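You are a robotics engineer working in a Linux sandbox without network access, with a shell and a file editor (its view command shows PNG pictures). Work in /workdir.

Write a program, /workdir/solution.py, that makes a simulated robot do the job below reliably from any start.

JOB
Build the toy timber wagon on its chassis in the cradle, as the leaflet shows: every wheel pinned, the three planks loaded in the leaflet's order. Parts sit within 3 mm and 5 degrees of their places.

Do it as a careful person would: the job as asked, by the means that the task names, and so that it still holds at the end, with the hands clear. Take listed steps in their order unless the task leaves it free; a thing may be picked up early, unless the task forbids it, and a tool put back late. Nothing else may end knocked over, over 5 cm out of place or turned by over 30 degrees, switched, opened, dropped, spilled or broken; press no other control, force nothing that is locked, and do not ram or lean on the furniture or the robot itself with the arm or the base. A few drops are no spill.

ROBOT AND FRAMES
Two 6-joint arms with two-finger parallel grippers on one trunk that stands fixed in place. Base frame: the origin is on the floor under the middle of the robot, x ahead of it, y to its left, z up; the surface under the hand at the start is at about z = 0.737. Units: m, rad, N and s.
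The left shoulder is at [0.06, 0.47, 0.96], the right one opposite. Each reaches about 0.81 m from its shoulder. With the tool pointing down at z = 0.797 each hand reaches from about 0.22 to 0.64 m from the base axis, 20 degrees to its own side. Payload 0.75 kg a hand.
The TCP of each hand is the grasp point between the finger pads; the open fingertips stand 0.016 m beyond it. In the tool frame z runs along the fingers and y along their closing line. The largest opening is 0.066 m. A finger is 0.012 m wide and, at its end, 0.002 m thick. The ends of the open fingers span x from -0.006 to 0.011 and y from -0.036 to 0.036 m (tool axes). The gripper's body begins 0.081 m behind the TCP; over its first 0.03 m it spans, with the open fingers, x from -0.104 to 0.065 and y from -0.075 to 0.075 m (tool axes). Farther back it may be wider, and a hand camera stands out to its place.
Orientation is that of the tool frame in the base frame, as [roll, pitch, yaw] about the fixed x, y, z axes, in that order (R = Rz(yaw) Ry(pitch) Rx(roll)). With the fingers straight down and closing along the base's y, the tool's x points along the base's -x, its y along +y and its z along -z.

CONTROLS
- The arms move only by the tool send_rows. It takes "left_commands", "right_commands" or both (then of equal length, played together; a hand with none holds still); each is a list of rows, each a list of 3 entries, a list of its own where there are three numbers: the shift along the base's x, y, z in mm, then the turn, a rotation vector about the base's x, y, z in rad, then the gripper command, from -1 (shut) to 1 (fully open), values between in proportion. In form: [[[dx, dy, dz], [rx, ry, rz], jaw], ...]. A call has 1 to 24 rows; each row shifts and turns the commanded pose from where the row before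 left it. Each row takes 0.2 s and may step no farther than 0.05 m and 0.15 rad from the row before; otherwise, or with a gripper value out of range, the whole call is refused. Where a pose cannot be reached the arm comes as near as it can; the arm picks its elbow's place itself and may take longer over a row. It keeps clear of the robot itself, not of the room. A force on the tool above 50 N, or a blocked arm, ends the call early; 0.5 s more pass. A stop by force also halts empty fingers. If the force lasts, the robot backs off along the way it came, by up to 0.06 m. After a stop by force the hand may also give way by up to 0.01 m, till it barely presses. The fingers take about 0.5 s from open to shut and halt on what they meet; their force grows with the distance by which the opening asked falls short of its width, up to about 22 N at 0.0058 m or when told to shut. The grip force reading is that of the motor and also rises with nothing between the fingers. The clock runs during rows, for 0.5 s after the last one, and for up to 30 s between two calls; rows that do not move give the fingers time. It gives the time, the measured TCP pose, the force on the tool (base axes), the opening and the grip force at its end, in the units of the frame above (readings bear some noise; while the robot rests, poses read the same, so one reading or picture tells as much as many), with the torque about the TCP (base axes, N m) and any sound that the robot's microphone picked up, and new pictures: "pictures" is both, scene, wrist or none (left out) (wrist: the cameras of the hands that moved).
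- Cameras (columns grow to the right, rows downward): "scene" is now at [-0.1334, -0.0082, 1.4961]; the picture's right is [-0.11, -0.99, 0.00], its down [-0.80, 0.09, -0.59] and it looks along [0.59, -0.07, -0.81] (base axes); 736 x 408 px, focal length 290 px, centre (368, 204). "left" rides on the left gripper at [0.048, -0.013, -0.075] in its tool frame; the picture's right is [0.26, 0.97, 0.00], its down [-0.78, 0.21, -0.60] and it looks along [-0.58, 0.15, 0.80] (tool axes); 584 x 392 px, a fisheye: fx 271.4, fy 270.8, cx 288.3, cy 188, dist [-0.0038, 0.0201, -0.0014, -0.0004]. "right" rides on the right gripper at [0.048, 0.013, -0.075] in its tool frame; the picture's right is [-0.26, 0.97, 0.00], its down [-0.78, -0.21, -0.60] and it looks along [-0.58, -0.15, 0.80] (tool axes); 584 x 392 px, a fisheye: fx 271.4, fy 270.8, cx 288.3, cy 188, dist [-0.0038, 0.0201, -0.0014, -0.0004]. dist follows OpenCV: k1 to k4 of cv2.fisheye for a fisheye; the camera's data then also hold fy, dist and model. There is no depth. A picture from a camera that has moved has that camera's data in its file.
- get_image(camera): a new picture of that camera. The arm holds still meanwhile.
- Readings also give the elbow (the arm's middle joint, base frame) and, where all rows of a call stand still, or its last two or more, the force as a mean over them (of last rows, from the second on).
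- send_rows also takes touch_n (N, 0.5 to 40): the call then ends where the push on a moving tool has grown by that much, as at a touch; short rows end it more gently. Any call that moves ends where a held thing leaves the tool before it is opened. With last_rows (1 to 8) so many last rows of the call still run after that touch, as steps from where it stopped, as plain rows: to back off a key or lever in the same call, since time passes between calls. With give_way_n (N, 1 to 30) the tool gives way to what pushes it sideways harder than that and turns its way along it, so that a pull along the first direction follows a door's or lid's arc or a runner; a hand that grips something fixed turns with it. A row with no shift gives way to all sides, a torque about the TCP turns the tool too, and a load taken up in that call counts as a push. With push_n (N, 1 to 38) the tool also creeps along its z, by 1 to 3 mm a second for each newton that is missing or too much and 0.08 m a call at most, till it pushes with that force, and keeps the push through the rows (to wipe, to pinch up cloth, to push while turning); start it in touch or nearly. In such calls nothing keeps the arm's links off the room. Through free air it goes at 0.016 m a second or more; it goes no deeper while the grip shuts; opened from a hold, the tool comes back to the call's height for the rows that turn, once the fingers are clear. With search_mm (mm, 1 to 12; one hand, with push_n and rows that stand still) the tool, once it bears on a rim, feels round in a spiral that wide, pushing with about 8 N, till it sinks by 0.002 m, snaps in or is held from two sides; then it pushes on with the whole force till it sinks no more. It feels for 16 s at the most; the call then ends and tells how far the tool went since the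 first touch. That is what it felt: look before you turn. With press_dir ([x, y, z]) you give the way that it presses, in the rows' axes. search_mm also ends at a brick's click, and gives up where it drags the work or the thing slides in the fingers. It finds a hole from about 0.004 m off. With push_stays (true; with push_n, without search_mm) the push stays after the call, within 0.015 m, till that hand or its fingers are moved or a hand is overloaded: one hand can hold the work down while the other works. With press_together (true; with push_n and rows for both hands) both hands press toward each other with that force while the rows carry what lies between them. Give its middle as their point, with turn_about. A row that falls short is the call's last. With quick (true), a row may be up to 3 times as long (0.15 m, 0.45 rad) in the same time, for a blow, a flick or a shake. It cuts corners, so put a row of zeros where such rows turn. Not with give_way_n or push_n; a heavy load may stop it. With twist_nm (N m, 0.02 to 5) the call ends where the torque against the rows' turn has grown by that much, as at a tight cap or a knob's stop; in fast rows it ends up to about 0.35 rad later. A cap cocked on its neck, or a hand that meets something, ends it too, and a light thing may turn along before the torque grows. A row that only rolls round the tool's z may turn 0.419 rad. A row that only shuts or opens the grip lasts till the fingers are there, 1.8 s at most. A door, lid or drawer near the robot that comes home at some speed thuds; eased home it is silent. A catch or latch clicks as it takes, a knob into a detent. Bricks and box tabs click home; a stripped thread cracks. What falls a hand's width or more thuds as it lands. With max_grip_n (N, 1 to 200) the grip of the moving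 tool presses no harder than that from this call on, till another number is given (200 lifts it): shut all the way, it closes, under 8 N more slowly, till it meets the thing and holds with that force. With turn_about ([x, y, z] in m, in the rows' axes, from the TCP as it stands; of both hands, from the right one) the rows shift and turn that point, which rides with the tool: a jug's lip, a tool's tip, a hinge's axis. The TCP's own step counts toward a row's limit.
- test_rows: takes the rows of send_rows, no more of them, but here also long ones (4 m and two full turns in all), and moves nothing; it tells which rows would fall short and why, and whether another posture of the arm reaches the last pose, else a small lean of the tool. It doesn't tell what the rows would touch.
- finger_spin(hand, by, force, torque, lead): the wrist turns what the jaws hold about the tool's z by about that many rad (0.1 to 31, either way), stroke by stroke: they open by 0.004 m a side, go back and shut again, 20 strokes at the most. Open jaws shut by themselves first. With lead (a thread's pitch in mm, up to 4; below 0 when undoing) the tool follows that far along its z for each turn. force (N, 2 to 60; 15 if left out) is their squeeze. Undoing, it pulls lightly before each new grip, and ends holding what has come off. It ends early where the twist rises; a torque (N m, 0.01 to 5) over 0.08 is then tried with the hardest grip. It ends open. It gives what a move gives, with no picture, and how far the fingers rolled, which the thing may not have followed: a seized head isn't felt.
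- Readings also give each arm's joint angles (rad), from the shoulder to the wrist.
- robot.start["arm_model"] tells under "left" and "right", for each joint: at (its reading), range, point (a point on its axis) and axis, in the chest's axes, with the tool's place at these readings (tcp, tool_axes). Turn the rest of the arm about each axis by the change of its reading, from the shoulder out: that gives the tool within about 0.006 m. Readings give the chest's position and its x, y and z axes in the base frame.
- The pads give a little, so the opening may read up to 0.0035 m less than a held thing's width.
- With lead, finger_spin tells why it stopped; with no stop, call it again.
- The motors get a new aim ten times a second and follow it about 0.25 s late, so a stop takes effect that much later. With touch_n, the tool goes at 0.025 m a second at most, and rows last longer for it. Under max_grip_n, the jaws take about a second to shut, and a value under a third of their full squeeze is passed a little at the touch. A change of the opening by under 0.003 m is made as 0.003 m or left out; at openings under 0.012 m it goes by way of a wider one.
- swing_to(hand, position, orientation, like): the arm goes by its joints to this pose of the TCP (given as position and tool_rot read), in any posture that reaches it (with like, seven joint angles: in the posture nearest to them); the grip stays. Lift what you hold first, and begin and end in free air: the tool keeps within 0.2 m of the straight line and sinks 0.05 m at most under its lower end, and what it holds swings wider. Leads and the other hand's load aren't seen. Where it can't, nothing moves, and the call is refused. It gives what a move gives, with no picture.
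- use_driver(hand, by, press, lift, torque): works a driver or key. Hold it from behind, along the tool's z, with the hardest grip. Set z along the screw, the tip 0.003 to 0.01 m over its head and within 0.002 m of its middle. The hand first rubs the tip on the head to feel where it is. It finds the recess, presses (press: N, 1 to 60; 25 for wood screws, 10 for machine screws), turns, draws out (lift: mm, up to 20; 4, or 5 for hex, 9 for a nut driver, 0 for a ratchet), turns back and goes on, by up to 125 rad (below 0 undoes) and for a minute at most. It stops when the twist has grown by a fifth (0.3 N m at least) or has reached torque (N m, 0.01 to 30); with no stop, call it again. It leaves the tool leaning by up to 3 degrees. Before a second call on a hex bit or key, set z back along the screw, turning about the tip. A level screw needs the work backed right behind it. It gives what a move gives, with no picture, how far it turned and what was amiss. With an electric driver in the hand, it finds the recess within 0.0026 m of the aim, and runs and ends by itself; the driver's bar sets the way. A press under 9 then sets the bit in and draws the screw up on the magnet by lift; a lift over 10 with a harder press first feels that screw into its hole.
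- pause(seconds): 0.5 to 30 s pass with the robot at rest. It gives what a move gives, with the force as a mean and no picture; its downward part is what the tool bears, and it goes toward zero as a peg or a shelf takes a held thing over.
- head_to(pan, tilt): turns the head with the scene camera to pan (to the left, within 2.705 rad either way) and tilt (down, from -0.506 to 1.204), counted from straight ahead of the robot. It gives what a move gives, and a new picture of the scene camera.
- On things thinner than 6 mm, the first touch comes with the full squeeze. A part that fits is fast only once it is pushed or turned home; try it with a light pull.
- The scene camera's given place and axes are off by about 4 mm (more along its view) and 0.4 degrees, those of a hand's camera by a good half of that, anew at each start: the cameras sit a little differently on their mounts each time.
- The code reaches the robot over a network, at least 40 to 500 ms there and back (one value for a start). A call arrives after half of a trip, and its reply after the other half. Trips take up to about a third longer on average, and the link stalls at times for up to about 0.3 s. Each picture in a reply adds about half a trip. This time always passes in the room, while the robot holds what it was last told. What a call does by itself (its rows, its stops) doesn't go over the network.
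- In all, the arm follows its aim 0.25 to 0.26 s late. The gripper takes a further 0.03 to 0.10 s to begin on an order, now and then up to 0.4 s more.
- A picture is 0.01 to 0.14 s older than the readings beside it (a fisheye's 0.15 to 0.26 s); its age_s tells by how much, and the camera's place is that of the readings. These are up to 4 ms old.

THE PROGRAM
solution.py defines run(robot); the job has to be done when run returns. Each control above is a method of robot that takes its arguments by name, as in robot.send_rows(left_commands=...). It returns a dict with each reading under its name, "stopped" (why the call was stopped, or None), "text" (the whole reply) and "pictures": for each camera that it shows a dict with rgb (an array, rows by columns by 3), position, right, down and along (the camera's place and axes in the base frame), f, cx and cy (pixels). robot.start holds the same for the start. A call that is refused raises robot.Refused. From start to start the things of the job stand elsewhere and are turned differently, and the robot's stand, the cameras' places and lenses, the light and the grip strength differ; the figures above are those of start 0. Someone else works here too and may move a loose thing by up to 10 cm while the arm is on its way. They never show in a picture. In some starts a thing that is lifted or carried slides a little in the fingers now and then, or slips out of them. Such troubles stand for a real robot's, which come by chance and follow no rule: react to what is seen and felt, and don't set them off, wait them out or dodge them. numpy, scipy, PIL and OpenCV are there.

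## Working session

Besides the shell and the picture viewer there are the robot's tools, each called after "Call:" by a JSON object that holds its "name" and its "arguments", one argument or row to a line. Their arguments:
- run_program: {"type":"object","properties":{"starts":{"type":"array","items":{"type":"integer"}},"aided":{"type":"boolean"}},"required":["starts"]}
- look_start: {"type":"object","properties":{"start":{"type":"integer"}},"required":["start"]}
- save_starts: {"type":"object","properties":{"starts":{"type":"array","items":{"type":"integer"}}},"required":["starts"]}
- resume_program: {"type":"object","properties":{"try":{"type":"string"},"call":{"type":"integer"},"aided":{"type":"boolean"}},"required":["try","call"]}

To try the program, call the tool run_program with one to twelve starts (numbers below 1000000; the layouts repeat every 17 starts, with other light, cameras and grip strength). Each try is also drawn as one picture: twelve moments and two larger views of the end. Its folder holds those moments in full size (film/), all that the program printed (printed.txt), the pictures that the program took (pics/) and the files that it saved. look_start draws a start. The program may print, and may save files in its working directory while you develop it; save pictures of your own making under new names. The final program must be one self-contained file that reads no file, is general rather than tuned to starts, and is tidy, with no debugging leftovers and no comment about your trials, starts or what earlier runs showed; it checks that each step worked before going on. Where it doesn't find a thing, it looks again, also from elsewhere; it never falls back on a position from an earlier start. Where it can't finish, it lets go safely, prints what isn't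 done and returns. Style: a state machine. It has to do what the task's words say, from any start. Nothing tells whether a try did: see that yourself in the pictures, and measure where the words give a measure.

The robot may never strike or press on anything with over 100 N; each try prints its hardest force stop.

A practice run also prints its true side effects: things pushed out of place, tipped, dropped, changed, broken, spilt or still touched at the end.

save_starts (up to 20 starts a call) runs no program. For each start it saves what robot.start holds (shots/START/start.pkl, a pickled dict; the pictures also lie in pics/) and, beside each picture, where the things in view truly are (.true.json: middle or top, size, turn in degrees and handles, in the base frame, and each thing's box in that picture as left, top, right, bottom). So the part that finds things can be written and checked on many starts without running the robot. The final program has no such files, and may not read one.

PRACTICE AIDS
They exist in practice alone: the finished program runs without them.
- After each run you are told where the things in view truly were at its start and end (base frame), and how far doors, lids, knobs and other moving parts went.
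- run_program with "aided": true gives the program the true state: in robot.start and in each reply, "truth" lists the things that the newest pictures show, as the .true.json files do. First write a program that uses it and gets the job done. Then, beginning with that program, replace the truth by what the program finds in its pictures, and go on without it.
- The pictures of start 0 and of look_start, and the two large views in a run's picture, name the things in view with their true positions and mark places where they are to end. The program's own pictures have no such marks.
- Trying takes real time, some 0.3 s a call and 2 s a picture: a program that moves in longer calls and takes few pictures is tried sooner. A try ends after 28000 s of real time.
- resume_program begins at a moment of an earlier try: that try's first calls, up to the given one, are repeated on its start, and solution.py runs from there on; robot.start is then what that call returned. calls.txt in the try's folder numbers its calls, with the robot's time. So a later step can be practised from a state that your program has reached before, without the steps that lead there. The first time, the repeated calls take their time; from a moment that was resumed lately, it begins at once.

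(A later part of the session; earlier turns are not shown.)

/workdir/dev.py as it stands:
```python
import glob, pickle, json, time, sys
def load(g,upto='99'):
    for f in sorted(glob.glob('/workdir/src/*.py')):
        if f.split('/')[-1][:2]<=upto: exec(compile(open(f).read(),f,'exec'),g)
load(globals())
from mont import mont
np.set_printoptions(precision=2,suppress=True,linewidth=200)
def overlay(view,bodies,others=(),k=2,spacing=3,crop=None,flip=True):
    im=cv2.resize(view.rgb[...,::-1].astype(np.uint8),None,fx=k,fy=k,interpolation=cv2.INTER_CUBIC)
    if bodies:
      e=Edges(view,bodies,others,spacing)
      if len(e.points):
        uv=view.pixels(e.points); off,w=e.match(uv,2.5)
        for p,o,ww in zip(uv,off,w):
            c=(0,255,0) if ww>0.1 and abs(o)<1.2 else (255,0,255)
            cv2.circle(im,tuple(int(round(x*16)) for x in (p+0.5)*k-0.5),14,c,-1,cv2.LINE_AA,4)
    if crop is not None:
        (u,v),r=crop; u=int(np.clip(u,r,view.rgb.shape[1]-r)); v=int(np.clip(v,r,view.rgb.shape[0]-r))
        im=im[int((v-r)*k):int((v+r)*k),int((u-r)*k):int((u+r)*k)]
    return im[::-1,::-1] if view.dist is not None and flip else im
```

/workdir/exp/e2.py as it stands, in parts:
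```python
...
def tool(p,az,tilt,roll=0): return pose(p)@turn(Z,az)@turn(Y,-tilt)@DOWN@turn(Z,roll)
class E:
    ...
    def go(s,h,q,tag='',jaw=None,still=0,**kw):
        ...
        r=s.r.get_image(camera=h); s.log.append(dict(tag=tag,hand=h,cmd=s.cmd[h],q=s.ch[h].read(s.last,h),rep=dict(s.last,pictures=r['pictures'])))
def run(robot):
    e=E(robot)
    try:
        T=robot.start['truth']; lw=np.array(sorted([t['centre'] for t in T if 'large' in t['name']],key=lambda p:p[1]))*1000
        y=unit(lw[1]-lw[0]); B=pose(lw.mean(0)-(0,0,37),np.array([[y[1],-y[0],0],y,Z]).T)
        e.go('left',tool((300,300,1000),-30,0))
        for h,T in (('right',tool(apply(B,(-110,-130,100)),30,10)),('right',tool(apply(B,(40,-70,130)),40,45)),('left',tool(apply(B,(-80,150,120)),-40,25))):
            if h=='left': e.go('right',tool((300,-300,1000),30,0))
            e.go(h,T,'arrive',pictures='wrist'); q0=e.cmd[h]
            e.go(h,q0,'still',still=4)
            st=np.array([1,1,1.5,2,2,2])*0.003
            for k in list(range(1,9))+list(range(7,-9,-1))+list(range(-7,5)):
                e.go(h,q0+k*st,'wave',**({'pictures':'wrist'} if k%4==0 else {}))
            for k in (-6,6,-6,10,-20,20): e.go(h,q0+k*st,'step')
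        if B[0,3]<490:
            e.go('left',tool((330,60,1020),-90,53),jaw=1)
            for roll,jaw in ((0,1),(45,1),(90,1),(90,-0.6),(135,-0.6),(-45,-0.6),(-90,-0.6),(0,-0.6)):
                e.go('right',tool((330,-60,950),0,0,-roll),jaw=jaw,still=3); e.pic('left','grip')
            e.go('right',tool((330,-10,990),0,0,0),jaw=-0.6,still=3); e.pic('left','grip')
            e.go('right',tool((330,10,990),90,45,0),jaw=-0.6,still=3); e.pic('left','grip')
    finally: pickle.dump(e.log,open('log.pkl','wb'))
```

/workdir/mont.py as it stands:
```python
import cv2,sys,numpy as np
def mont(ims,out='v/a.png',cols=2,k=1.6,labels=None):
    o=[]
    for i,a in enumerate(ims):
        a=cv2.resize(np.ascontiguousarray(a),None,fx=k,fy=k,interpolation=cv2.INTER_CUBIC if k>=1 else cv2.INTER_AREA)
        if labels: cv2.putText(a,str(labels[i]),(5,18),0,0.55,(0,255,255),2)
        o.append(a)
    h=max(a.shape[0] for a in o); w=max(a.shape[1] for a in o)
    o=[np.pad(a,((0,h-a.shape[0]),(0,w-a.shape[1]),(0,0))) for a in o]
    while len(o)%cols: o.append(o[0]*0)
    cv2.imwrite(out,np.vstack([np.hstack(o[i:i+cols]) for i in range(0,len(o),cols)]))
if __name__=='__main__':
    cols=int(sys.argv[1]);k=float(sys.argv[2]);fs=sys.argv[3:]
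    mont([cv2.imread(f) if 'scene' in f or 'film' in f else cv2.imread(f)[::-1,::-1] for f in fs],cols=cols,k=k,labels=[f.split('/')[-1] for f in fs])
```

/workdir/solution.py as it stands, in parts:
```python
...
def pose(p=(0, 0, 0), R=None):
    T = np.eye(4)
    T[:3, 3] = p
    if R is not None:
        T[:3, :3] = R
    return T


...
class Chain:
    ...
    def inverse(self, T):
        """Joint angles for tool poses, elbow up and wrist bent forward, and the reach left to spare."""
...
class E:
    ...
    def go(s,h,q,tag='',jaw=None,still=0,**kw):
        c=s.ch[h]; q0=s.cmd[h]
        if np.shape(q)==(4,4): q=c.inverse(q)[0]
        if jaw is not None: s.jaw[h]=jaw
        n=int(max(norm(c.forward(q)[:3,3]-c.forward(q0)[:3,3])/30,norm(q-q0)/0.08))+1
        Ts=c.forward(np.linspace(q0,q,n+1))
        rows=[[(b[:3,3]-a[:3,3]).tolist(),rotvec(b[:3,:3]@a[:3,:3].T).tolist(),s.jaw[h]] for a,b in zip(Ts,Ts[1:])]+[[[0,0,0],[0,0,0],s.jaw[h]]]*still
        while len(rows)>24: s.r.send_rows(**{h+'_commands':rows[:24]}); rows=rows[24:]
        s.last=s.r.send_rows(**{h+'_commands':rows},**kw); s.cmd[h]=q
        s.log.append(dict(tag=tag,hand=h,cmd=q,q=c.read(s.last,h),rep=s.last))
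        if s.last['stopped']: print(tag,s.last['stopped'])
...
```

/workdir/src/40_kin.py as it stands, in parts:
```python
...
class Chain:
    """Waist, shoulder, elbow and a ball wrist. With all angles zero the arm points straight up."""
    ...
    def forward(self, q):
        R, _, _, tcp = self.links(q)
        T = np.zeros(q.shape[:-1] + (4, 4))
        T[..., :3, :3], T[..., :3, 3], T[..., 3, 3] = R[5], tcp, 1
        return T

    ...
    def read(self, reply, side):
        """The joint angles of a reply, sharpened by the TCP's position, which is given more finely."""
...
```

View /workdir/v/a.png

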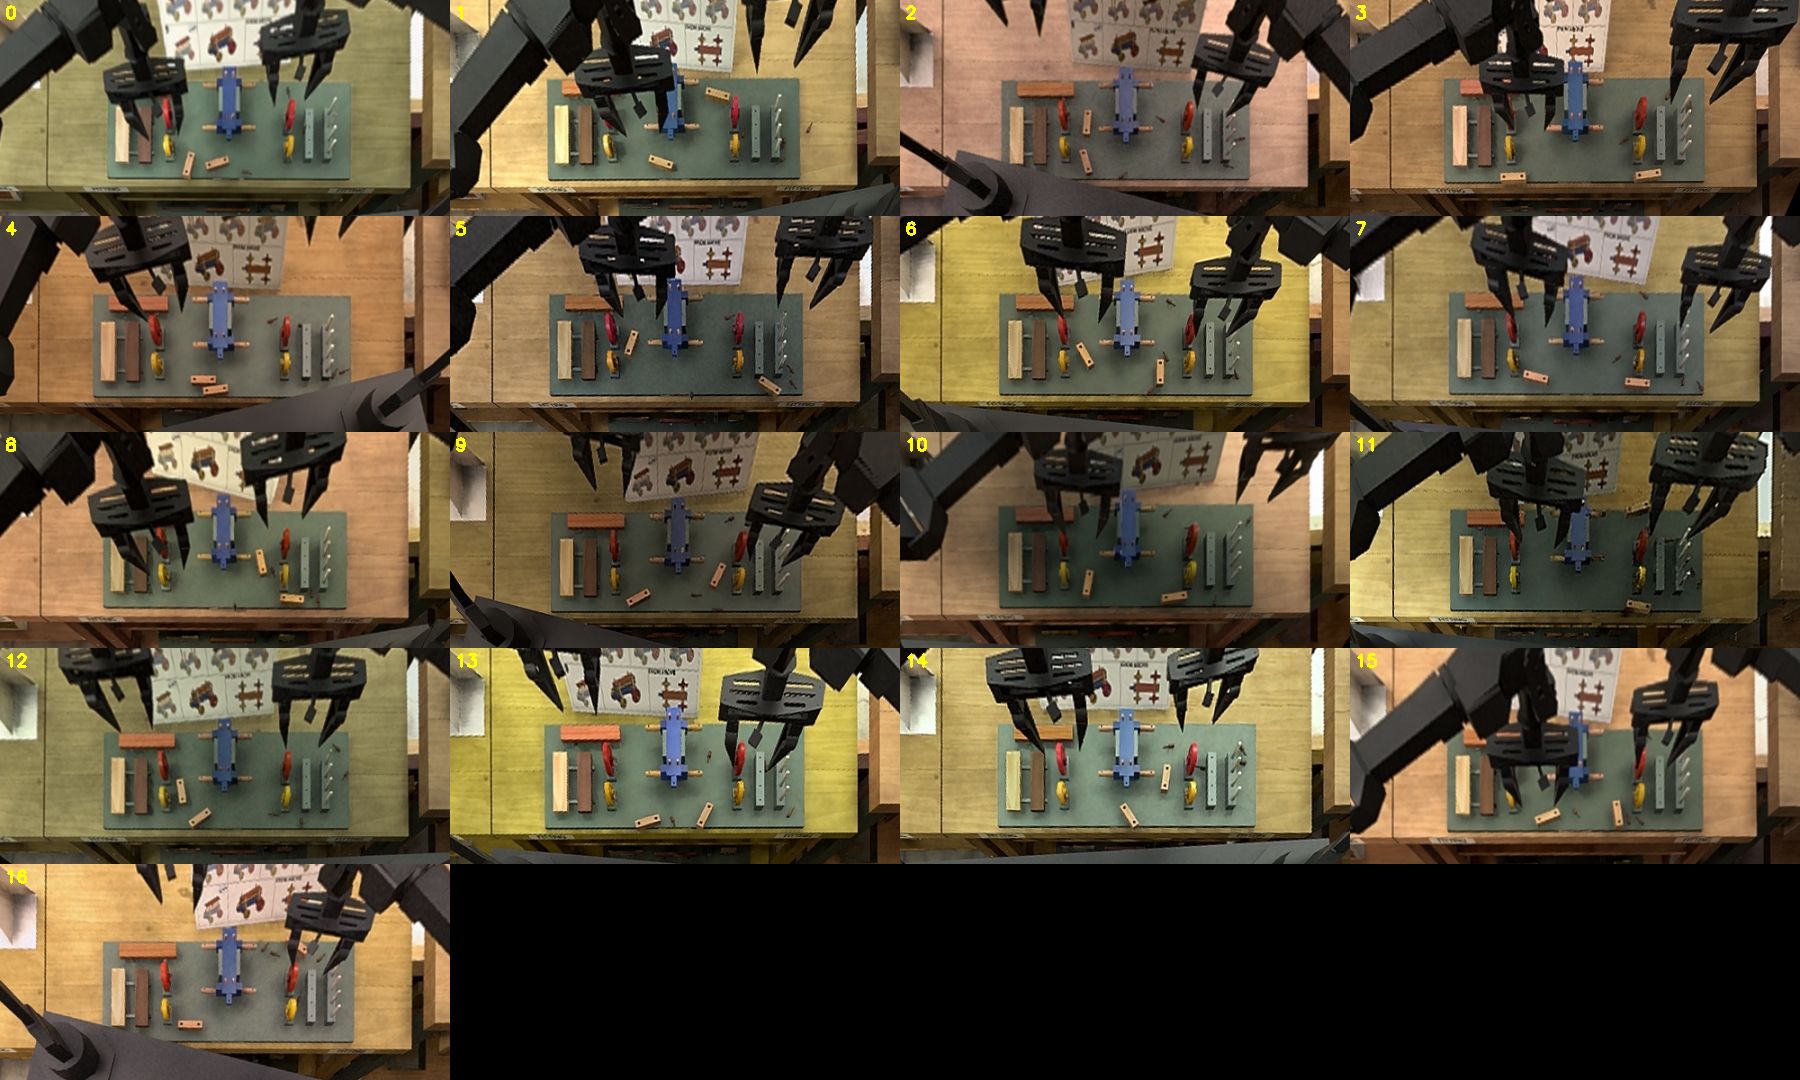

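```bash
cd /workdir && python3 - <<'E'
from dev import *
np.set_printoptions(formatter={'float':lambda x:'%7.1f'%x})
for n,sl in ((12,slice(3,27)),(11,slice(3,13))):
  L=pickle.load(open(f'data/wave{n}.pkl','rb')); p=None
  for e in L[sl]:
    h=e['hand']; c=Chain(L[0]['rep']['arm_model'][h],L[0]['rep']['chest position']); T=c.forward(e['cmd'])
    a=np.r_[T[:3,3],Rotation.from_matrix(T[:3,:3]).as_euler('xyz')*1000]; b=np.r_[e['rep'][h+'_position'],e['rep'][h+'_tool_rot']]*1000
    if p is not None: print(a-p[0],b-p[1],b[3:])
    p=a,b
L=pickle.load(open(f'data/tour14.pkl','rb')); c=Chain(L[0]['rep']['arm_model']['right'],L[0]['rep']['chest position'])
for a,b in zip(L[5:29],L[6:30]): print(b['tag'],(np.r_[b['rep']['right_position'],b['rep']['right_tool_rot']]-np.r_[a['rep']['right_position'],a['rep']['right_tool_rot']])*1000,(c.read(b['rep'],'right')-c.read(a['rep'],'right'))*1000)
E
```

```text
[   -3.8    -0.8    -3.1    -0.8   -14.4    -6.2] [   -2.2    -2.0    -2.8    -1.0    -8.0    -2.0] [ 3126.0   170.0 -2618.0]
[   -3.8    -0.9    -3.1    -0.6   -14.4    -6.2] [   -2.8    -2.2    -3.7     3.0   -22.0    -5.0] [ 3129.0   148.0 -2623.0]
[   -3.8    -0.9    -3.0    -0.3   -14.4    -6.1] [   -2.4    -1.6    -2.5    -1.0   -10.0   -11.0] [ 3128.0   138.0 -2634.0]
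[   -3.8    -0.9    -3.0    -0.1   -14.4    -6.1] [   -3.0    -1.6    -2.6    -2.0   -12.0   -10.0] [ 3126.0   126.0 -2644.0]
[   -3.8    -1.0    -2.9     0.1   -14.4    -6.1] [   -3.8    -1.3    -2.5     3.0   -20.0    -2.0] [ 3129.0   106.0 -2646.0]
[   -3.8    -1.0    -2.9     0.4   -14.4    -6.1] [   -3.6    -0.2    -2.2    -3.0    -8.0   -10.0] [ 3126.0    98.0 -2656.0]
[   -3.9    -1.0    -2.8     0.6   -14.4    -6.1] [   -3.8    -1.1    -3.3     3.0   -19.0    -4.0] [ 3129.0    79.0 -2660.0]
[   -3.9    -1.0    -2.8 -6282.4   -14.4    -6.1] [   -4.0    -1.0    -2.7     0.0   -11.0   -12.0] [ 3129.0    68.0 -2672.0]
[    3.9     1.0     2.8  6282.4    14.4     6.1] [   -0.2    -0.4    -0.5     4.0     0.0     8.0] [ 3133.0    68.0 -2664.0]
[    3.9     1.0     2.8    -0.6    14.4     6.1] [    0.8     1.2     0.8    -2.0     3.0     7.0] [ 3131.0    71.0 -2657.0]
[    3.8     1.0     2.9    -0.4    14.4     6.1] [    3.9     2.6     2.1     0.0    18.0    13.0] [ 3131.0    89.0 -2644.0]
[    3.8     1.0     2.9    -0.1    14.4     6.1] [    2.8    -0.6     0.8     5.0     9.0     5.0] [ 3136.0    98.0 -2639.0]
[    3.8     0.9     3.0     0.1    14.4     6.1] [    4.0     1.6     1.4     1.0    15.0     5.0] [ 3137.0   113.0 -2634.0]
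[    3.8     0.9     3.0     0.3    14.4     6.1] [    2.8     0.1     0.7    -1.0     7.0     4.0] [ 3136.0   120.0 -2630.0]
[    3.8     0.9     3.1     0.6    14.4     6.2] [    4.2     1.4     3.2     2.0    15.0     7.0] [ 3138.0   135.0 -2623.0]
[    3.8     0.8     3.1     0.8    14.4     6.2] [    4.2    -1.0     0.2     0.0     6.0    10.0] [ 3138.0   141.0 -2613.0]
[    3.8     0.8     3.2 -6282.2    14.4     6.2] [    2.4     1.1     1.0     0.0    13.0     3.0] [ 3138.0   154.0 -2610.0]
[    3.8     0.8     3.2     1.2    14.4     6.2] [    3.1     1.5     2.5     2.0    14.0    11.0] [ 3140.0   168.0 -2599.0]
[    3.8     0.8     3.3     1.5    14.4     6.3] [    4.0     1.0     3.0     0.0    12.0     2.0] [ 3140.0   180.0 -2597.0]
[    3.7     0.7     3.3     1.7    14.4     6.3] [    4.2     0.3     3.1     0.0    14.0     9.0] [ 3140.0   194.0 -2588.0]
[    3.7     0.7     3.4     2.0    14.4     6.4] [    3.9     0.9     2.7     1.0    12.0     1.0] [ 3141.0   206.0 -2587.0]
[    3.7     0.7     3.4     2.2    14.4     6.5] [    3.9    -0.3     3.1     0.0    14.0     9.0] [ 3141.0   220.0 -2578.0]
[    3.7     0.6     3.4     2.4    14.3     6.5] [    4.2     1.6     3.6 -6274.0    19.0     9.0] [-3133.0   239.0 -2569.0]
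[   -3.8    -0.3    -2.9  6279.6   -14.1    -6.9] [   -1.5    -1.4    -3.1     0.0   -10.0    -3.0] [ 3127.0   166.0 -2618.0]
[   -3.9    -0.3    -2.9    -3.4   -14.2    -6.9] [   -3.9    -1.4    -3.4    -5.0   -18.0    -5.0] [ 3122.0   148.0 -2623.0]
[   -3.9    -0.3    -2.8    -3.2   -14.2    -6.8] [   -2.6    -1.9    -2.9    -1.0    -9.0   -14.0] [ 3121.0   139.0 -2637.0]
[   -3.9    -0.3    -2.8    -2.9   -14.3    -6.8] [   -4.2    -1.7    -3.0    -2.0   -24.0   -11.0] [ 3119.0   115.0 -2648.0]
[   -3.9    -0.4    -2.7    -2.7   -14.3    -6.7] [   -3.2    -0.1    -2.1    -4.0   -11.0    -1.0] [ 3115.0   104.0 -2649.0]
[   -3.9    -0.4    -2.7    -2.4   -14.3    -6.7] [   -3.0    -0.4    -2.4    -1.0    -6.0    -9.0] [ 3114.0    98.0 -2658.0]
[   -3.9    -0.4    -2.6    -2.2   -14.4    -6.6] [   -4.1     0.3    -1.7    -4.0   -16.0    -9.0] [ 3110.0    82.0 -2667.0]
[   -3.9    -0.4    -2.6    -2.0   -14.4    -6.6] [   -3.5    -0.8    -2.8    -2.0   -14.0    -3.0] [ 3108.0    68.0 -2670.0]
[    3.9     0.4     2.6     2.0    14.4     6.6] [   -0.1     0.0    -0.1     0.0     0.0     0.0] [ 3108.0    68.0 -2670.0]
x+1 [    0.5    -1.2    -0.2     0.0     0.0     0.0] [   -4.9     0.1     0.5     0.1    -0.2    -5.0]
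x+1 [    0.6    -1.0    -0.1     0.0     0.0     0.0] [   -4.2     0.3    -0.0    -0.1    -0.3    -4.1]
x+1 [    0.2    -0.5     0.0     0.0     0.0     0.0] [   -1.6    -0.1     0.1    -0.4     0.1    -1.3]
x+1 [    0.4    -0.9    -0.4     0.0    -2.0     0.0] [   -3.8     1.5     0.0     0.1     0.4    -3.9]
x+1 [    0.2    -0.2    -0.7    -1.0    -1.0     0.0] [   -1.6     1.7     0.8     0.7    -1.4    -1.9]
x+1 [    1.1     0.1    -0.2     0.0     0.0     0.0] [   -1.3     3.3    -2.4    -0.2    -1.0    -1.1]
x-1 [    0.0     0.0     0.0     0.0     0.0     0.0] [    0.0     0.0     0.0     0.0     0.0     0.0]
x-1 [    0.0     0.0     0.0     0.0     0.0     0.0] [    0.0     0.0     0.0     0.0     0.0     0.0]
x-1 [    0.0     0.0     0.0     0.0     0.0     0.0] [    0.0     0.0     0.0     0.0     0.0     0.0]
x-1 [    0.0     0.0     0.1     0.0     0.0     0.0] [   -0.0    -0.2    -0.2     0.0     0.2     0.0]
x-1 [    0.0    -0.1     0.3     0.0     0.0     0.0] [   -0.2    -0.6    -0.4    -0.1     0.6    -0.1]
x-1 [    0.2     0.1     0.0     0.0     1.0     0.0] [   -0.0     0.2    -0.3     0.0    -0.6    -0.0]
z+1 [   -0.1     0.0     0.0     0.0     0.0     0.0] [    0.1    -0.2     0.2     0.1     0.1     0.0]
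z+1 [   -0.5    -0.3     0.1     0.0    -3.0     0.0] [   -0.1    -0.4    -0.0    -0.2     3.0    -0.0]
z+1 [   -1.1    -0.8     0.0     1.0    -5.0     0.0] [   -0.3    -0.5     0.5    -0.8     5.8    -0.0]
z+1 [   -0.1     0.0     0.0     0.0    -2.0     0.0] [    0.1     0.5    -0.4     0.0     1.2     0.1]
z+1 [   -0.7    -0.1    -0.1     0.0    -4.0     0.0] [    0.5     0.4    -0.1     0.2     3.6     0.3]
z+1 [    0.5     0.0     1.2     0.0     0.0    -2.0] [   -0.7     0.5    -4.6    -0.1     3.8     1.2]
z-1 [   -0.1     0.0     0.5    -1.0     4.0     0.0] [   -0.2    -2.4     0.4     0.5    -0.7    -0.2]
z-1 [    0.1     0.0     0.0     0.0     0.0     0.0] [   -0.1     0.2    -0.2    -0.1    -0.1    -0.0]
z-1 [    0.6     0.4    -0.2     1.0     3.0     0.0] [    0.4     0.2     0.5    -0.1    -4.3     0.2]
z-1 [    0.4     0.3     0.2     0.0     4.0     0.0] [    0.2    -0.8     0.1     0.2    -2.8     0.0]
z-1 [    0.1     0.1     0.0     0.0     0.0     0.0] [    0.1     0.3    -0.3     0.1    -0.2     0.0]
z-1 [    1.2     0.8     0.1     0.0     7.0     0.0] [    0.9    -0.1    -0.2    -0.0    -6.9     1.4]
```

```bash
cd /workdir && python3 - <<'E'
s=open('exp/e2.py').read()
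s=s[:s.index('def run(robot)')]+'''
def run(robot):
    e=E(robot)
    try:
        e.go('left',tool((300,400,1000),-30,0)); h='right'
        T=tool((500,-100,900),40,20); r=robot.swing_to(hand=h,position=(T[:3,3]/1000).tolist(),orientation=Rotation.from_matrix(T[:3,:3]).as_euler('xyz').tolist())
        e.cmd[h]=e.ch[h].inverse(T)[0]
        e.go(h,e.cmd[h]-0.06,'back'); e.go(h,e.cmd[h]+0.05,'fwd',still=2)
        for _ in range(3): e.go(h,e.cmd[h],'still',still=2)
        for j in range(6):
            for k in range(8): e.go(h,e.cmd[h]+np.eye(6)[j]*(0.0015 if j<3 else 0.003),'j%d'%j,still=2)
        for k in range(10):
            T=e.ch[h].forward(e.cmd[h]); e.go(h,pose((0,0,-0.7))@T,'down',still=2)
    finally: pickle.dump(e.log,open('log.pkl','wb'))
'''
open('exp/e4.py','w').write(s)
E
cat src/*.py exp/e4.py > solution.py
```

```text
(no output)
```

Call:
{"name": "run_program", "arguments": {
  "starts": [12],
  "aided": true
}}

```text
start 12: the program ran to its end; ended at 97 s after 65 calls; force stops 0; side effects: none; picture: runs/007_start12/film.png
truly, at the start (base frame, m): small wheel middle [0.418, 0.246, 0.778], turned -171.0 degrees; linchpin middle [0.365, -0.1, 0.755], turned -5.0 degrees; small wheel middle [0.401, -0.141, 0.778], turned -171.0 degrees; linchpin middle [0.329, -0.193, 0.755], turned 95.0 degrees; large wheel middle [0.512, 0.242, 0.785], turned -3.0 degrees; linchpin middle [0.577, -0.318, 0.755], turned -45.0 degrees; large wheel middle [0.496, -0.145, 0.785], turned -3.0 degrees; linchpin middle [0.481, -0.342, 0.755], turned 56.0 degrees; wagon bolster middle [0.356, 0.138, 0.759], turned -56.0 degrees; wagon bolster middle [0.445, 0.194, 0.759], turned -174.0 degrees; wagon stake middle [0.381, -0.268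, 0.788], turned -92.0 degrees; wagon stake middle [0.424, -0.27, 0.788], turned -92.0 degrees; wagon stake middle [0.466, -0.272, 0.788], turned -92.0 degrees; wagon stake middle [0.509, -0.273, 0.788], turned -92.0 degrees; dark toy plank middle [0.469, 0.325, 0.763], turned -92.0 degrees; pale toy plank middle [0.472, 0.398, 0.763], turned -92.0 degrees
truly, at the end (base frame, m): small wheel middle [0.418, 0.246, 0.778], turned -171.0 degrees; linchpin middle [0.365, -0.1, 0.755], turned -5.0 degrees; small wheel middle [0.401, -0.141, 0.778], turned -171.0 degrees; linchpin middle [0.329, -0.193, 0.755], turned 95.0 degrees; large wheel middle [0.512, 0.242, 0.785], turned -3.0 degrees; linchpin middle [0.577, -0.318, 0.755], turned -45.0 degrees; large wheel middle [0.496, -0.145, 0.785], turned -3.0 degrees; linchpin middle [0.481, -0.342, 0.755], turned 56.0 degrees; wagon bolster middle [0.356, 0.138, 0.759], turned -56.0 degrees; wagon bolster middle [0.445, 0.194, 0.759], turned -174.0 degrees; wagon stake middle [0.381, -0.268, 0.788], turned -92.0 degrees; wagon stake middle [0.424, -0.27, 0.788], turned -92.0 degrees; wagon stake middle [0.466, -0.272, 0.788], turned -92.0 degrees; wagon stake middle [0.509, -0.273, 0.788], turned -92.0 degrees; dark toy plank middle [0.469, 0.325, 0.763], turned -92.0 degrees; pale toy plank middle [0.472, 0.398, 0.763], turned -92.0 degrees
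```

```bash
cd /workdir && python3 - <<'E'
from dev import *
np.set_printoptions(formatter={'float':lambda x:'%5.1f'%x})
L=pickle.load(open(f'runs/007_start12/log.pkl','rb')); c=Chain(L[0]['rep']['arm_model']['right'],L[0]['rep']['chest position'])
for p,e in zip(L[2:],L[3:]):
    T=c.forward(e['cmd']); a=np.r_[T[:3,3],Rotation.from_matrix(T[:3,:3]).as_euler('xyz')*1000]
    print('%-5s'%e['tag'],(e['q']-p['q'])*1000,(e['cmd']-e['q'])*1000,a%10)
E
```

```text
fwd   [ 41.8  19.1  40.9  46.7  39.9  36.9] [  4.6  -9.1  -2.4  -1.5  -0.3  11.6] [  8.6   7.6   0.1   2.7   8.9   3.8]
still [  0.0   0.0   0.0   0.0   0.0   0.0] [  4.6  -9.1  -2.4  -1.5  -0.3  11.6] [  8.6   7.6   0.1   2.7   8.9   3.8]
still [  0.1  -0.1   0.2   0.0   0.1   0.0] [  4.5  -8.9  -2.6  -1.5  -0.4  11.5] [  8.6   7.6   0.1   2.7   8.9   3.8]
still [  0.0   0.0   0.0   0.0   0.0   0.0] [  4.5  -8.9  -2.6  -1.5  -0.4  11.5] [  8.6   7.6   0.1   2.7   8.9   3.8]
j0    [ -0.4   0.9   0.2  -0.0   0.3   3.2] [  6.4  -9.9  -2.8  -1.5  -0.7   8.3] [  8.1   8.3   0.1   2.7   8.9   5.3]
j0    [  0.0   0.0   0.0   0.0   0.0   0.0] [  7.9  -9.9  -2.8  -1.5  -0.7   8.3] [  7.5   8.9   0.1   2.7   8.9   6.8]
j0    [  3.5   0.2   0.7  -0.0   0.3   2.1] [  5.9 -10.1  -3.4  -1.4  -1.0   6.2] [  7.0   9.6   0.1   2.7   8.9   8.3]
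j0    [  1.8   0.2   0.5   0.1  -0.0   2.8] [  5.6 -10.3  -4.0  -1.5  -1.0   3.4] [  6.4   0.3   0.1   2.7   8.9   9.8]
j0    [  0.6  -0.0   0.0  -1.2   0.0   1.6] [  6.5 -10.2  -4.0  -0.3  -1.0   1.7] [  5.9   1.0   0.1   2.7   8.9   1.3]
j0    [  2.2  -0.1  -0.1  -0.0   0.1   1.5] [  5.8 -10.1  -3.9  -0.3  -1.1   0.2] [  5.3   1.6   0.1   2.7   8.9   2.8]
j0    [  2.3   0.7   0.8  -1.3  -1.9   2.5] [  4.9 -10.9  -4.8   1.0   0.9  -2.3] [  4.8   2.3   0.1   2.7   8.9   4.3]
j0    [  1.4  -0.2   0.9   0.0  -1.0  -0.3] [  5.0 -10.6  -5.7   1.0   1.9  -2.1] [  4.2   3.0   0.1   2.7   8.9   5.8]
j1    [  0.1   0.5   1.5   3.0   2.7  -2.9] [  4.9  -9.6  -7.1  -2.1  -0.8   0.8] [  4.1   2.9   9.2   2.7   7.4   5.8]
j1    [  0.0   0.5  -0.1  -0.0   0.0  -0.0] [  4.9  -8.7  -7.1  -2.1  -0.9   0.8] [  4.1   2.9   8.3   2.7   5.9   5.8]
j1    [  0.0   0.0   0.0   0.0   0.0   0.0] [  4.9  -7.2  -7.1  -2.1  -0.9   0.8] [  4.0   2.8   7.5   2.7   4.4   5.8]
j1    [  0.3   1.6  -0.8   0.1  -2.8   0.1] [  4.6  -7.2  -6.3  -2.1   1.9   0.7] [  4.0   2.8   6.6   2.6   2.9   5.8]
j1    [  1.0   4.5   0.9  -3.7   4.6  -0.3] [  3.6 -10.3  -7.2   1.5  -2.7   1.0] [  3.9   2.7   5.7   2.6   1.4   5.8]
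j1    [  0.0   0.0   0.0   0.0   0.0   0.0] [  3.6  -8.8  -7.2   1.5  -2.7   1.0] [  3.8   2.7   4.9   2.6   9.9   5.7]
j1    [ -0.1  -0.0  -0.2  -0.0  -0.0  -0.0] [  3.7  -7.3  -7.0   1.6  -2.7   1.1] [  3.8   2.6   4.0   2.5   8.4   5.7]
j1    [  0.0   0.8   0.6   0.0  -2.7   0.0] [  3.7  -6.6  -7.6   1.5   0.0   1.0] [  3.7   2.5   3.1   2.5   6.9   5.7]
j2    [  0.3  -0.2   5.5   0.1  -3.5   0.1] [  3.4  -6.4 -11.6   1.5   3.5   0.9] [  3.4   2.3   2.6   2.5   5.4   5.7]
j2    [ -0.2   3.5  -0.9  -0.1   4.6  -0.1] [  3.5  -9.9  -9.2   1.6  -1.1   1.0] [  3.1   2.0   2.1   2.5   3.9   5.7]
j2    [  0.0   0.0   0.0   0.0   0.0   0.0] [  3.5  -9.9  -7.7   1.6  -1.1   1.0] [  2.8   1.8   1.5   2.4   2.4   5.7]
j2    [  0.4  -0.9   4.1   0.1  -3.6   0.2] [  3.2  -9.0 -10.2   1.5   2.5   0.8] [  2.5   1.5   1.0   2.4   0.9   5.7]
j2    [ -0.1   0.2  -0.1  -0.1   4.0  -0.1] [  3.2  -9.2  -8.6   1.6  -1.5   0.9] [  2.1   1.2   0.4   2.4   9.4   5.7]
j2    [  0.0   0.0   0.0   0.0   0.0   0.0] [  3.2  -9.2  -7.1   1.6  -1.5   0.9] [  1.8   1.0   9.9   2.4   7.9   5.7]
j2    [ -0.3   0.6   2.6  -0.1  -1.1  -0.1] [  3.5  -9.7  -8.3   1.6  -0.4   1.0] [  1.5   0.7   9.4   2.3   6.4   5.7]
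j2    [ -0.0   0.0   0.4   0.0  -0.6   0.0] [  3.5  -9.7  -7.1   1.6   0.2   1.0] [  1.2   0.4   8.8   2.3   4.9   5.7]
j3    [  0.2   0.4   1.4   0.8  -0.3   1.3] [  3.3 -10.2  -8.5   3.9   0.5  -0.3] [  0.9   0.8   8.8   9.3   5.0   3.7]
j3    [  0.0   0.0   0.0   0.0   0.0   0.0] [  3.3 -10.2  -8.5   6.9   0.5  -0.3] [  0.6   1.2   8.8   6.2   5.0   1.8]
j3    [ -0.4  -0.1   0.1   8.8   1.5  -0.5] [  3.7 -10.1  -8.6   1.1  -1.0   0.2] [  0.3   1.5   8.8   3.1   5.0   9.9]
j3    [  0.0   0.0   0.0   0.0   0.0   0.0] [  3.7 -10.1  -8.6   4.1  -1.0   0.2] [ 10.0   1.9   8.8   0.1   5.1   7.9]
j3    [  0.2  -0.1   0.4   0.1   0.1   0.1] [  3.5 -10.0  -9.1   7.0  -1.1   0.1] [  9.7   2.3   8.8   0.2   5.1   6.0]
j3    [  0.6  -0.1  -0.4   9.3   5.6  -0.1] [  2.9  -9.9  -8.7   0.8  -6.7   0.2] [  9.4   2.6   8.8   7.1   5.1   4.0]
j3    [  0.1  -0.1   0.3   0.0   1.5   0.0] [  2.8  -9.8  -8.9   3.7  -8.2   0.2] [  9.1   3.0   8.8   4.1   5.1   2.1]
j3    [ -0.1   0.0   0.5   3.9   0.1   0.6] [  3.0  -9.8  -9.5   2.8  -8.3  -0.5] [  8.7   3.4   8.8   1.0   5.1   0.2]
j4    [  0.0   0.0   0.0   0.0   0.0   0.0] [  3.0  -9.8  -9.5   2.8  -5.3  -0.5] [  8.3   3.0   8.6   1.0   2.1   0.2]
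j4    [ -0.3  -0.1  -0.5  -0.1  -3.7  -0.1] [  3.3  -9.7  -8.9   2.9   1.4  -0.3] [  7.9   2.6   8.4   1.0   9.1   0.2]
j4    [  0.5   0.5   0.2   1.2   8.5  -0.1] [  2.8 -10.2  -9.2   1.7  -4.0  -0.2] [  7.4   2.3   8.2   1.0   6.1   0.3]
j4    [  0.0   0.0   0.0   0.0   0.0   0.0] [  2.8 -10.2  -9.2   1.7  -1.0  -0.2] [  7.0   1.9   8.0   0.9   3.1   0.3]
j4    [  0.1  -0.1   0.2   0.0   0.1   0.0] [  2.7 -10.0  -9.3   1.7   1.9  -0.3] [  6.6   1.6   7.8   0.9   0.1   0.4]
j4    [ -0.4   0.3  -0.9  -0.1  10.0  -0.1] [  3.1 -10.4  -8.4   1.8  -5.1  -0.2] [  6.1   1.2   7.6   0.9   7.1   0.4]
j4    [  0.0   0.0   0.0   0.0   0.0   0.0] [  3.1 -10.4  -8.4   1.8  -2.1  -0.2] [  5.7   0.8   7.4   0.9   4.1   0.4]
j4    [ -0.1   0.0   4.0  -0.1  -2.8  -0.5] [  3.2 -10.4 -12.4   1.9   3.7   0.4] [  5.3   0.5   7.2   0.9   1.1   0.5]
j5    [  0.0   0.0   0.0   0.0   0.0   0.0] [  3.2 -10.4 -12.4   1.9   3.7   3.4] [  5.3   0.5   7.2   9.8   1.1   7.3]
j5    [  0.0   0.0   0.0   0.0   0.0   0.0] [  3.2 -10.4 -12.4   1.9   3.7   6.4] [  5.3   0.5   7.2   8.8   1.0   4.1]
j5    [  0.0   0.0   0.0   0.0   0.0   0.0] [  3.2 -10.4 -12.4   1.9   3.7   9.4] [  5.3   0.5   7.2   7.8   1.0   0.9]
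j5    [ -0.1   2.3  -3.8   0.3   8.3  11.6] [  3.3 -12.6  -8.6   1.6  -4.6   0.8] [  5.3   0.5   7.2   6.8   1.0   7.8]
j5    [  0.0   0.0   0.0   0.0   0.0   0.0] [  3.3 -12.6  -8.6   1.6  -4.6   3.8] [  5.3   0.5   7.2   5.7   0.9   4.6]
j5    [  0.0   0.0   0.0   0.0   0.0   0.0] [  3.3 -12.6  -8.6   1.6  -4.6   6.8] [  5.3   0.5   7.2   4.7   0.9   1.4]
j5    [  0.2  -0.2  -0.2   0.3  -0.3   6.8] [  3.1 -12.4  -8.4   1.2  -4.3   2.9] [  5.3   0.5   7.2   3.7   0.8   8.2]
j5    [  0.0   0.0   0.0   0.0   0.0   0.0] [  3.1 -12.4  -8.4   1.2  -4.3   5.9] [  5.3   0.5   7.2   2.6   0.8   5.1]
down  [  0.0   0.0   0.0   0.0   0.0   0.0] [  3.1 -11.7  -7.3   1.3  -6.2   5.9] [  5.3   0.5   6.5   2.6   0.8   5.1]
down  [ -0.1  -0.2   0.3  -0.0  -1.5  -0.0] [  3.2 -10.8  -6.5   1.3  -6.5   5.9] [  5.3   0.5   5.8   2.6   0.8   5.1]
down  [  0.0   0.0   0.0   0.0   0.0   0.0] [  3.2 -10.0  -5.4   1.3  -8.4   5.9] [  5.3   0.5   5.1   2.6   0.8   5.1]
down  [  0.2   0.1  -0.1   0.1  -3.1   0.5] [  3.0  -9.3  -4.2   1.2  -7.2   5.3] [  5.3   0.5   4.4   2.6   0.8   5.1]
down  [  0.1   1.4   0.0   0.0  -0.4   0.0] [  2.9  -9.9  -3.2   1.2  -8.6   5.3] [  5.3   0.5   3.7   2.6   0.8   5.1]
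down  [  0.1   0.6   0.3   0.0  -3.1   0.0] [  2.9  -9.7  -2.4   1.2  -7.4   5.2] [  5.3   0.5   3.0   2.6   0.8   5.1]
down  [  0.0   0.0   0.0   0.0   0.0   0.0] [  2.9  -8.9  -1.3   1.3  -9.2   5.2] [  5.3   0.5   2.3   2.6   0.8   5.1]
down  [ -0.4   0.6   2.4   1.1  -5.0  -0.1] [  3.3  -8.8  -2.7   0.2  -6.1   5.2] [  5.3   0.5   1.6   2.6   0.8   5.1]
down  [  0.3   0.0   1.1  -1.0  -1.6   0.4] [  3.0  -8.0  -2.7   1.2  -6.3   4.8] [  5.3   0.5   0.9   2.6   0.8   5.1]
down  [ -0.2   1.3   1.7  -0.1  -3.9  -0.1] [  3.2  -8.5  -3.5   1.3  -4.2   4.8] [  5.3   0.5   0.2   2.6   0.8   5.1]
```

```bash
cd /workdir && python3 - <<'E'
s=open('exp/e4.py').read()
s=s.replace("Ts=c.forward(np.linspace(q0,q,n+1))","Ts=c.forward(np.vstack([np.linspace(q0,q,n+1),q+(0,0,0,0,0,0.028),q]))")
open('exp/e4.py','w').write(s)
E
cat src/*.py exp/e4.py > solution.py
```

```text
(no output)
```

Call:
{"name": "run_program", "arguments": {
  "starts": [12],
  "aided": true
}}

```text
start 12: the program ran to its end; ended at 123 s after 65 calls; force stops 0; side effects: none; picture: runs/008_start12/film.png
truly, at the start (base frame, m): small wheel middle [0.418, 0.246, 0.778], turned -171.0 degrees; linchpin middle [0.365, -0.1, 0.755], turned -5.0 degrees; small wheel middle [0.401, -0.141, 0.778], turned -171.0 degrees; linchpin middle [0.329, -0.193, 0.755], turned 95.0 degrees; large wheel middle [0.512, 0.242, 0.785], turned -3.0 degrees; linchpin middle [0.577, -0.318, 0.755], turned -45.0 degrees; large wheel middle [0.496, -0.145, 0.785], turned -3.0 degrees; linchpin middle [0.481, -0.342, 0.755], turned 56.0 degrees; wagon bolster middle [0.356, 0.138, 0.759], turned -56.0 degrees; wagon bolster middle [0.445, 0.194, 0.759], turned -174.0 degrees; wagon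 stake middle [0.381, -0.268, 0.788], turned -92.0 degrees; wagon stake middle [0.424, -0.27, 0.788], turned -92.0 degrees; wagon stake middle [0.466, -0.272, 0.788], turned -92.0 degrees; wagon stake middle [0.509, -0.273, 0.788], turned -92.0 degrees; dark toy plank middle [0.469, 0.325, 0.763], turned -92.0 degrees; pale toy plank middle [0.472, 0.398, 0.763], turned -92.0 degrees
truly, at the end (base frame, m): small wheel middle [0.418, 0.246, 0.778], turned -171.0 degrees; linchpin middle [0.365, -0.1, 0.755], turned -5.0 degrees; small wheel middle [0.401, -0.141, 0.778], turned -171.0 degrees; linchpin middle [0.329, -0.193, 0.755], turned 95.0 degrees; large wheel middle [0.512, 0.242, 0.785], turned -3.0 degrees; linchpin middle [0.577, -0.318, 0.755], turned -45.0 degrees; large wheel middle [0.496, -0.145, 0.785], turned -3.0 degrees; linchpin middle [0.481, -0.342, 0.755], turned 56.0 degrees; wagon bolster middle [0.356, 0.138, 0.759], turned -56.0 degrees; wagon bolster middle [0.445, 0.194, 0.759], turned -174.0 degrees; wagon stake middle [0.381, -0.268, 0.788], turned -92.0 degrees; wagon stake middle [0.424, -0.27, 0.788], turned -92.0 degrees; wagon stake middle [0.466, -0.272, 0.788], turned -92.0 degrees; wagon stake middle [0.509, -0.273, 0.788], turned -92.0 degrees; dark toy plank middle [0.469, 0.325, 0.763], turned -92.0 degrees; pale toy plank middle [0.472, 0.398, 0.763], turned -92.0 degrees
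```

```bash
cd /workdir && python3 - <<'E'
from dev import *
np.set_printoptions(formatter={'float':lambda x:'%5.1f'%x})
L=pickle.load(open(f'runs/008_start12/log.pkl','rb')); c=Chain(L[0]['rep']['arm_model']['right'],L[0]['rep']['chest position'])
for p,e in zip(L[2:],L[3:]):
    if e['tag'] in('fwd','still','j0','j1','j2','j4','down'): print('%-5s'%e['tag'],(e['cmd']-e['q'])*1000)
E
```

```text
fwd   [  3.0 -10.8  -0.6  -1.4  -3.8  -6.1]
still [  2.9 -10.6  -3.9   4.9  -2.3 -12.0]
still [  3.1 -11.8  -4.6  -0.4  -6.7  -0.1]
still [  3.0 -11.9  -5.4  -1.6  -2.8  -0.7]
j0    [  4.0 -12.2  -8.3  -1.5  -0.5  -0.0]
j0    [  4.6 -12.2  -8.3  -0.6  -1.8  -7.5]
j0    [  5.8 -12.8  -7.8  -1.7  -0.5  -4.4]
j0    [  5.0 -12.7  -8.1   0.2  -0.7 -11.0]
j0    [  5.9 -12.9  -8.0   0.0  -2.5  -0.1]
j0    [  5.1 -12.0  -8.7  -2.0  -3.1   0.9]
j0    [  4.9 -12.1  -8.2  -0.6  -7.0  -2.7]
j0    [  2.7 -12.4  -8.5   3.1  -4.8  -4.7]
j1    [  2.8 -11.0  -8.5  -1.5  -4.8  -3.3]
j1    [  3.3  -9.5  -8.2   0.2  -0.1  -5.5]
j1    [  3.1  -8.6  -8.4  -0.7  -0.4  -3.4]
j1    [  2.5 -11.9  -8.8   2.9  -2.6  -7.2]
j1    [  2.8 -11.7  -8.3  -1.6  -2.5  -4.2]
j1    [  2.8 -10.2  -8.4   1.0  -0.5  -2.1]
j1    [  2.6 -10.6  -9.8   1.7   2.4  -8.8]
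j1    [  2.9 -10.6 -10.2   1.6  -4.7  -9.5]
j2    [  2.9 -10.1  -9.1   1.3  -0.1  -7.5]
j2    [  2.7 -10.5 -10.0  -0.6   3.1  -7.0]
j2    [  3.1 -10.3  -8.9  -3.3  -4.4   1.3]
j2    [  2.6  -9.6  -8.2   1.6  -3.3  -6.2]
j2    [  2.7  -9.6  -8.5   0.2  -1.3  -5.8]
j2    [  2.6 -10.6  -8.2   1.4  -2.8  -5.2]
j2    [  2.4 -10.5 -10.0   2.9   2.3  -7.3]
j2    [  2.5 -10.0  -8.6   0.2  -3.0  -5.8]
j4    [  2.7 -11.9  -8.6  -0.3 -12.1  -6.0]
j4    [  2.3 -11.7  -8.9   3.1  -7.2 -11.1]
j4    [  2.8 -11.9  -8.7  -0.8   0.9  -0.4]
j4    [  2.7 -12.8  -8.0   1.8  -7.9  -5.7]
j4    [  2.4 -13.4  -8.0   1.2  -9.0  -7.6]
j4    [  2.6 -13.1  -8.2   2.9  -2.5  -7.5]
j4    [  2.8 -13.2  -8.5  -0.8  -5.1  -7.8]
j4    [  2.9 -12.7  -8.1  -0.9 -10.1  -6.8]
down  [  2.9 -12.2  -7.0  -0.4  -4.0  -1.5]
down  [  2.7 -11.5  -6.7   0.7  -1.8  -4.9]
down  [  2.6 -10.8  -5.3  -2.7  -6.9  -0.5]
down  [  2.6 -10.6  -7.0  -3.1  -2.5   0.1]
down  [  2.5  -9.8  -6.0  -0.7  -4.0  -4.6]
down  [  2.9 -11.9  -5.9  -0.2  -9.3  -5.6]
down  [  2.7 -11.5  -4.9   3.1  -4.0 -11.5]
down  [  2.8 -10.6  -5.6  -1.1  -3.9   2.5]
down  [  2.9  -9.9  -4.1   0.0  -6.8 -10.0]
down  [  2.8 -10.4  -5.8  -2.2  -4.6   2.8]
```

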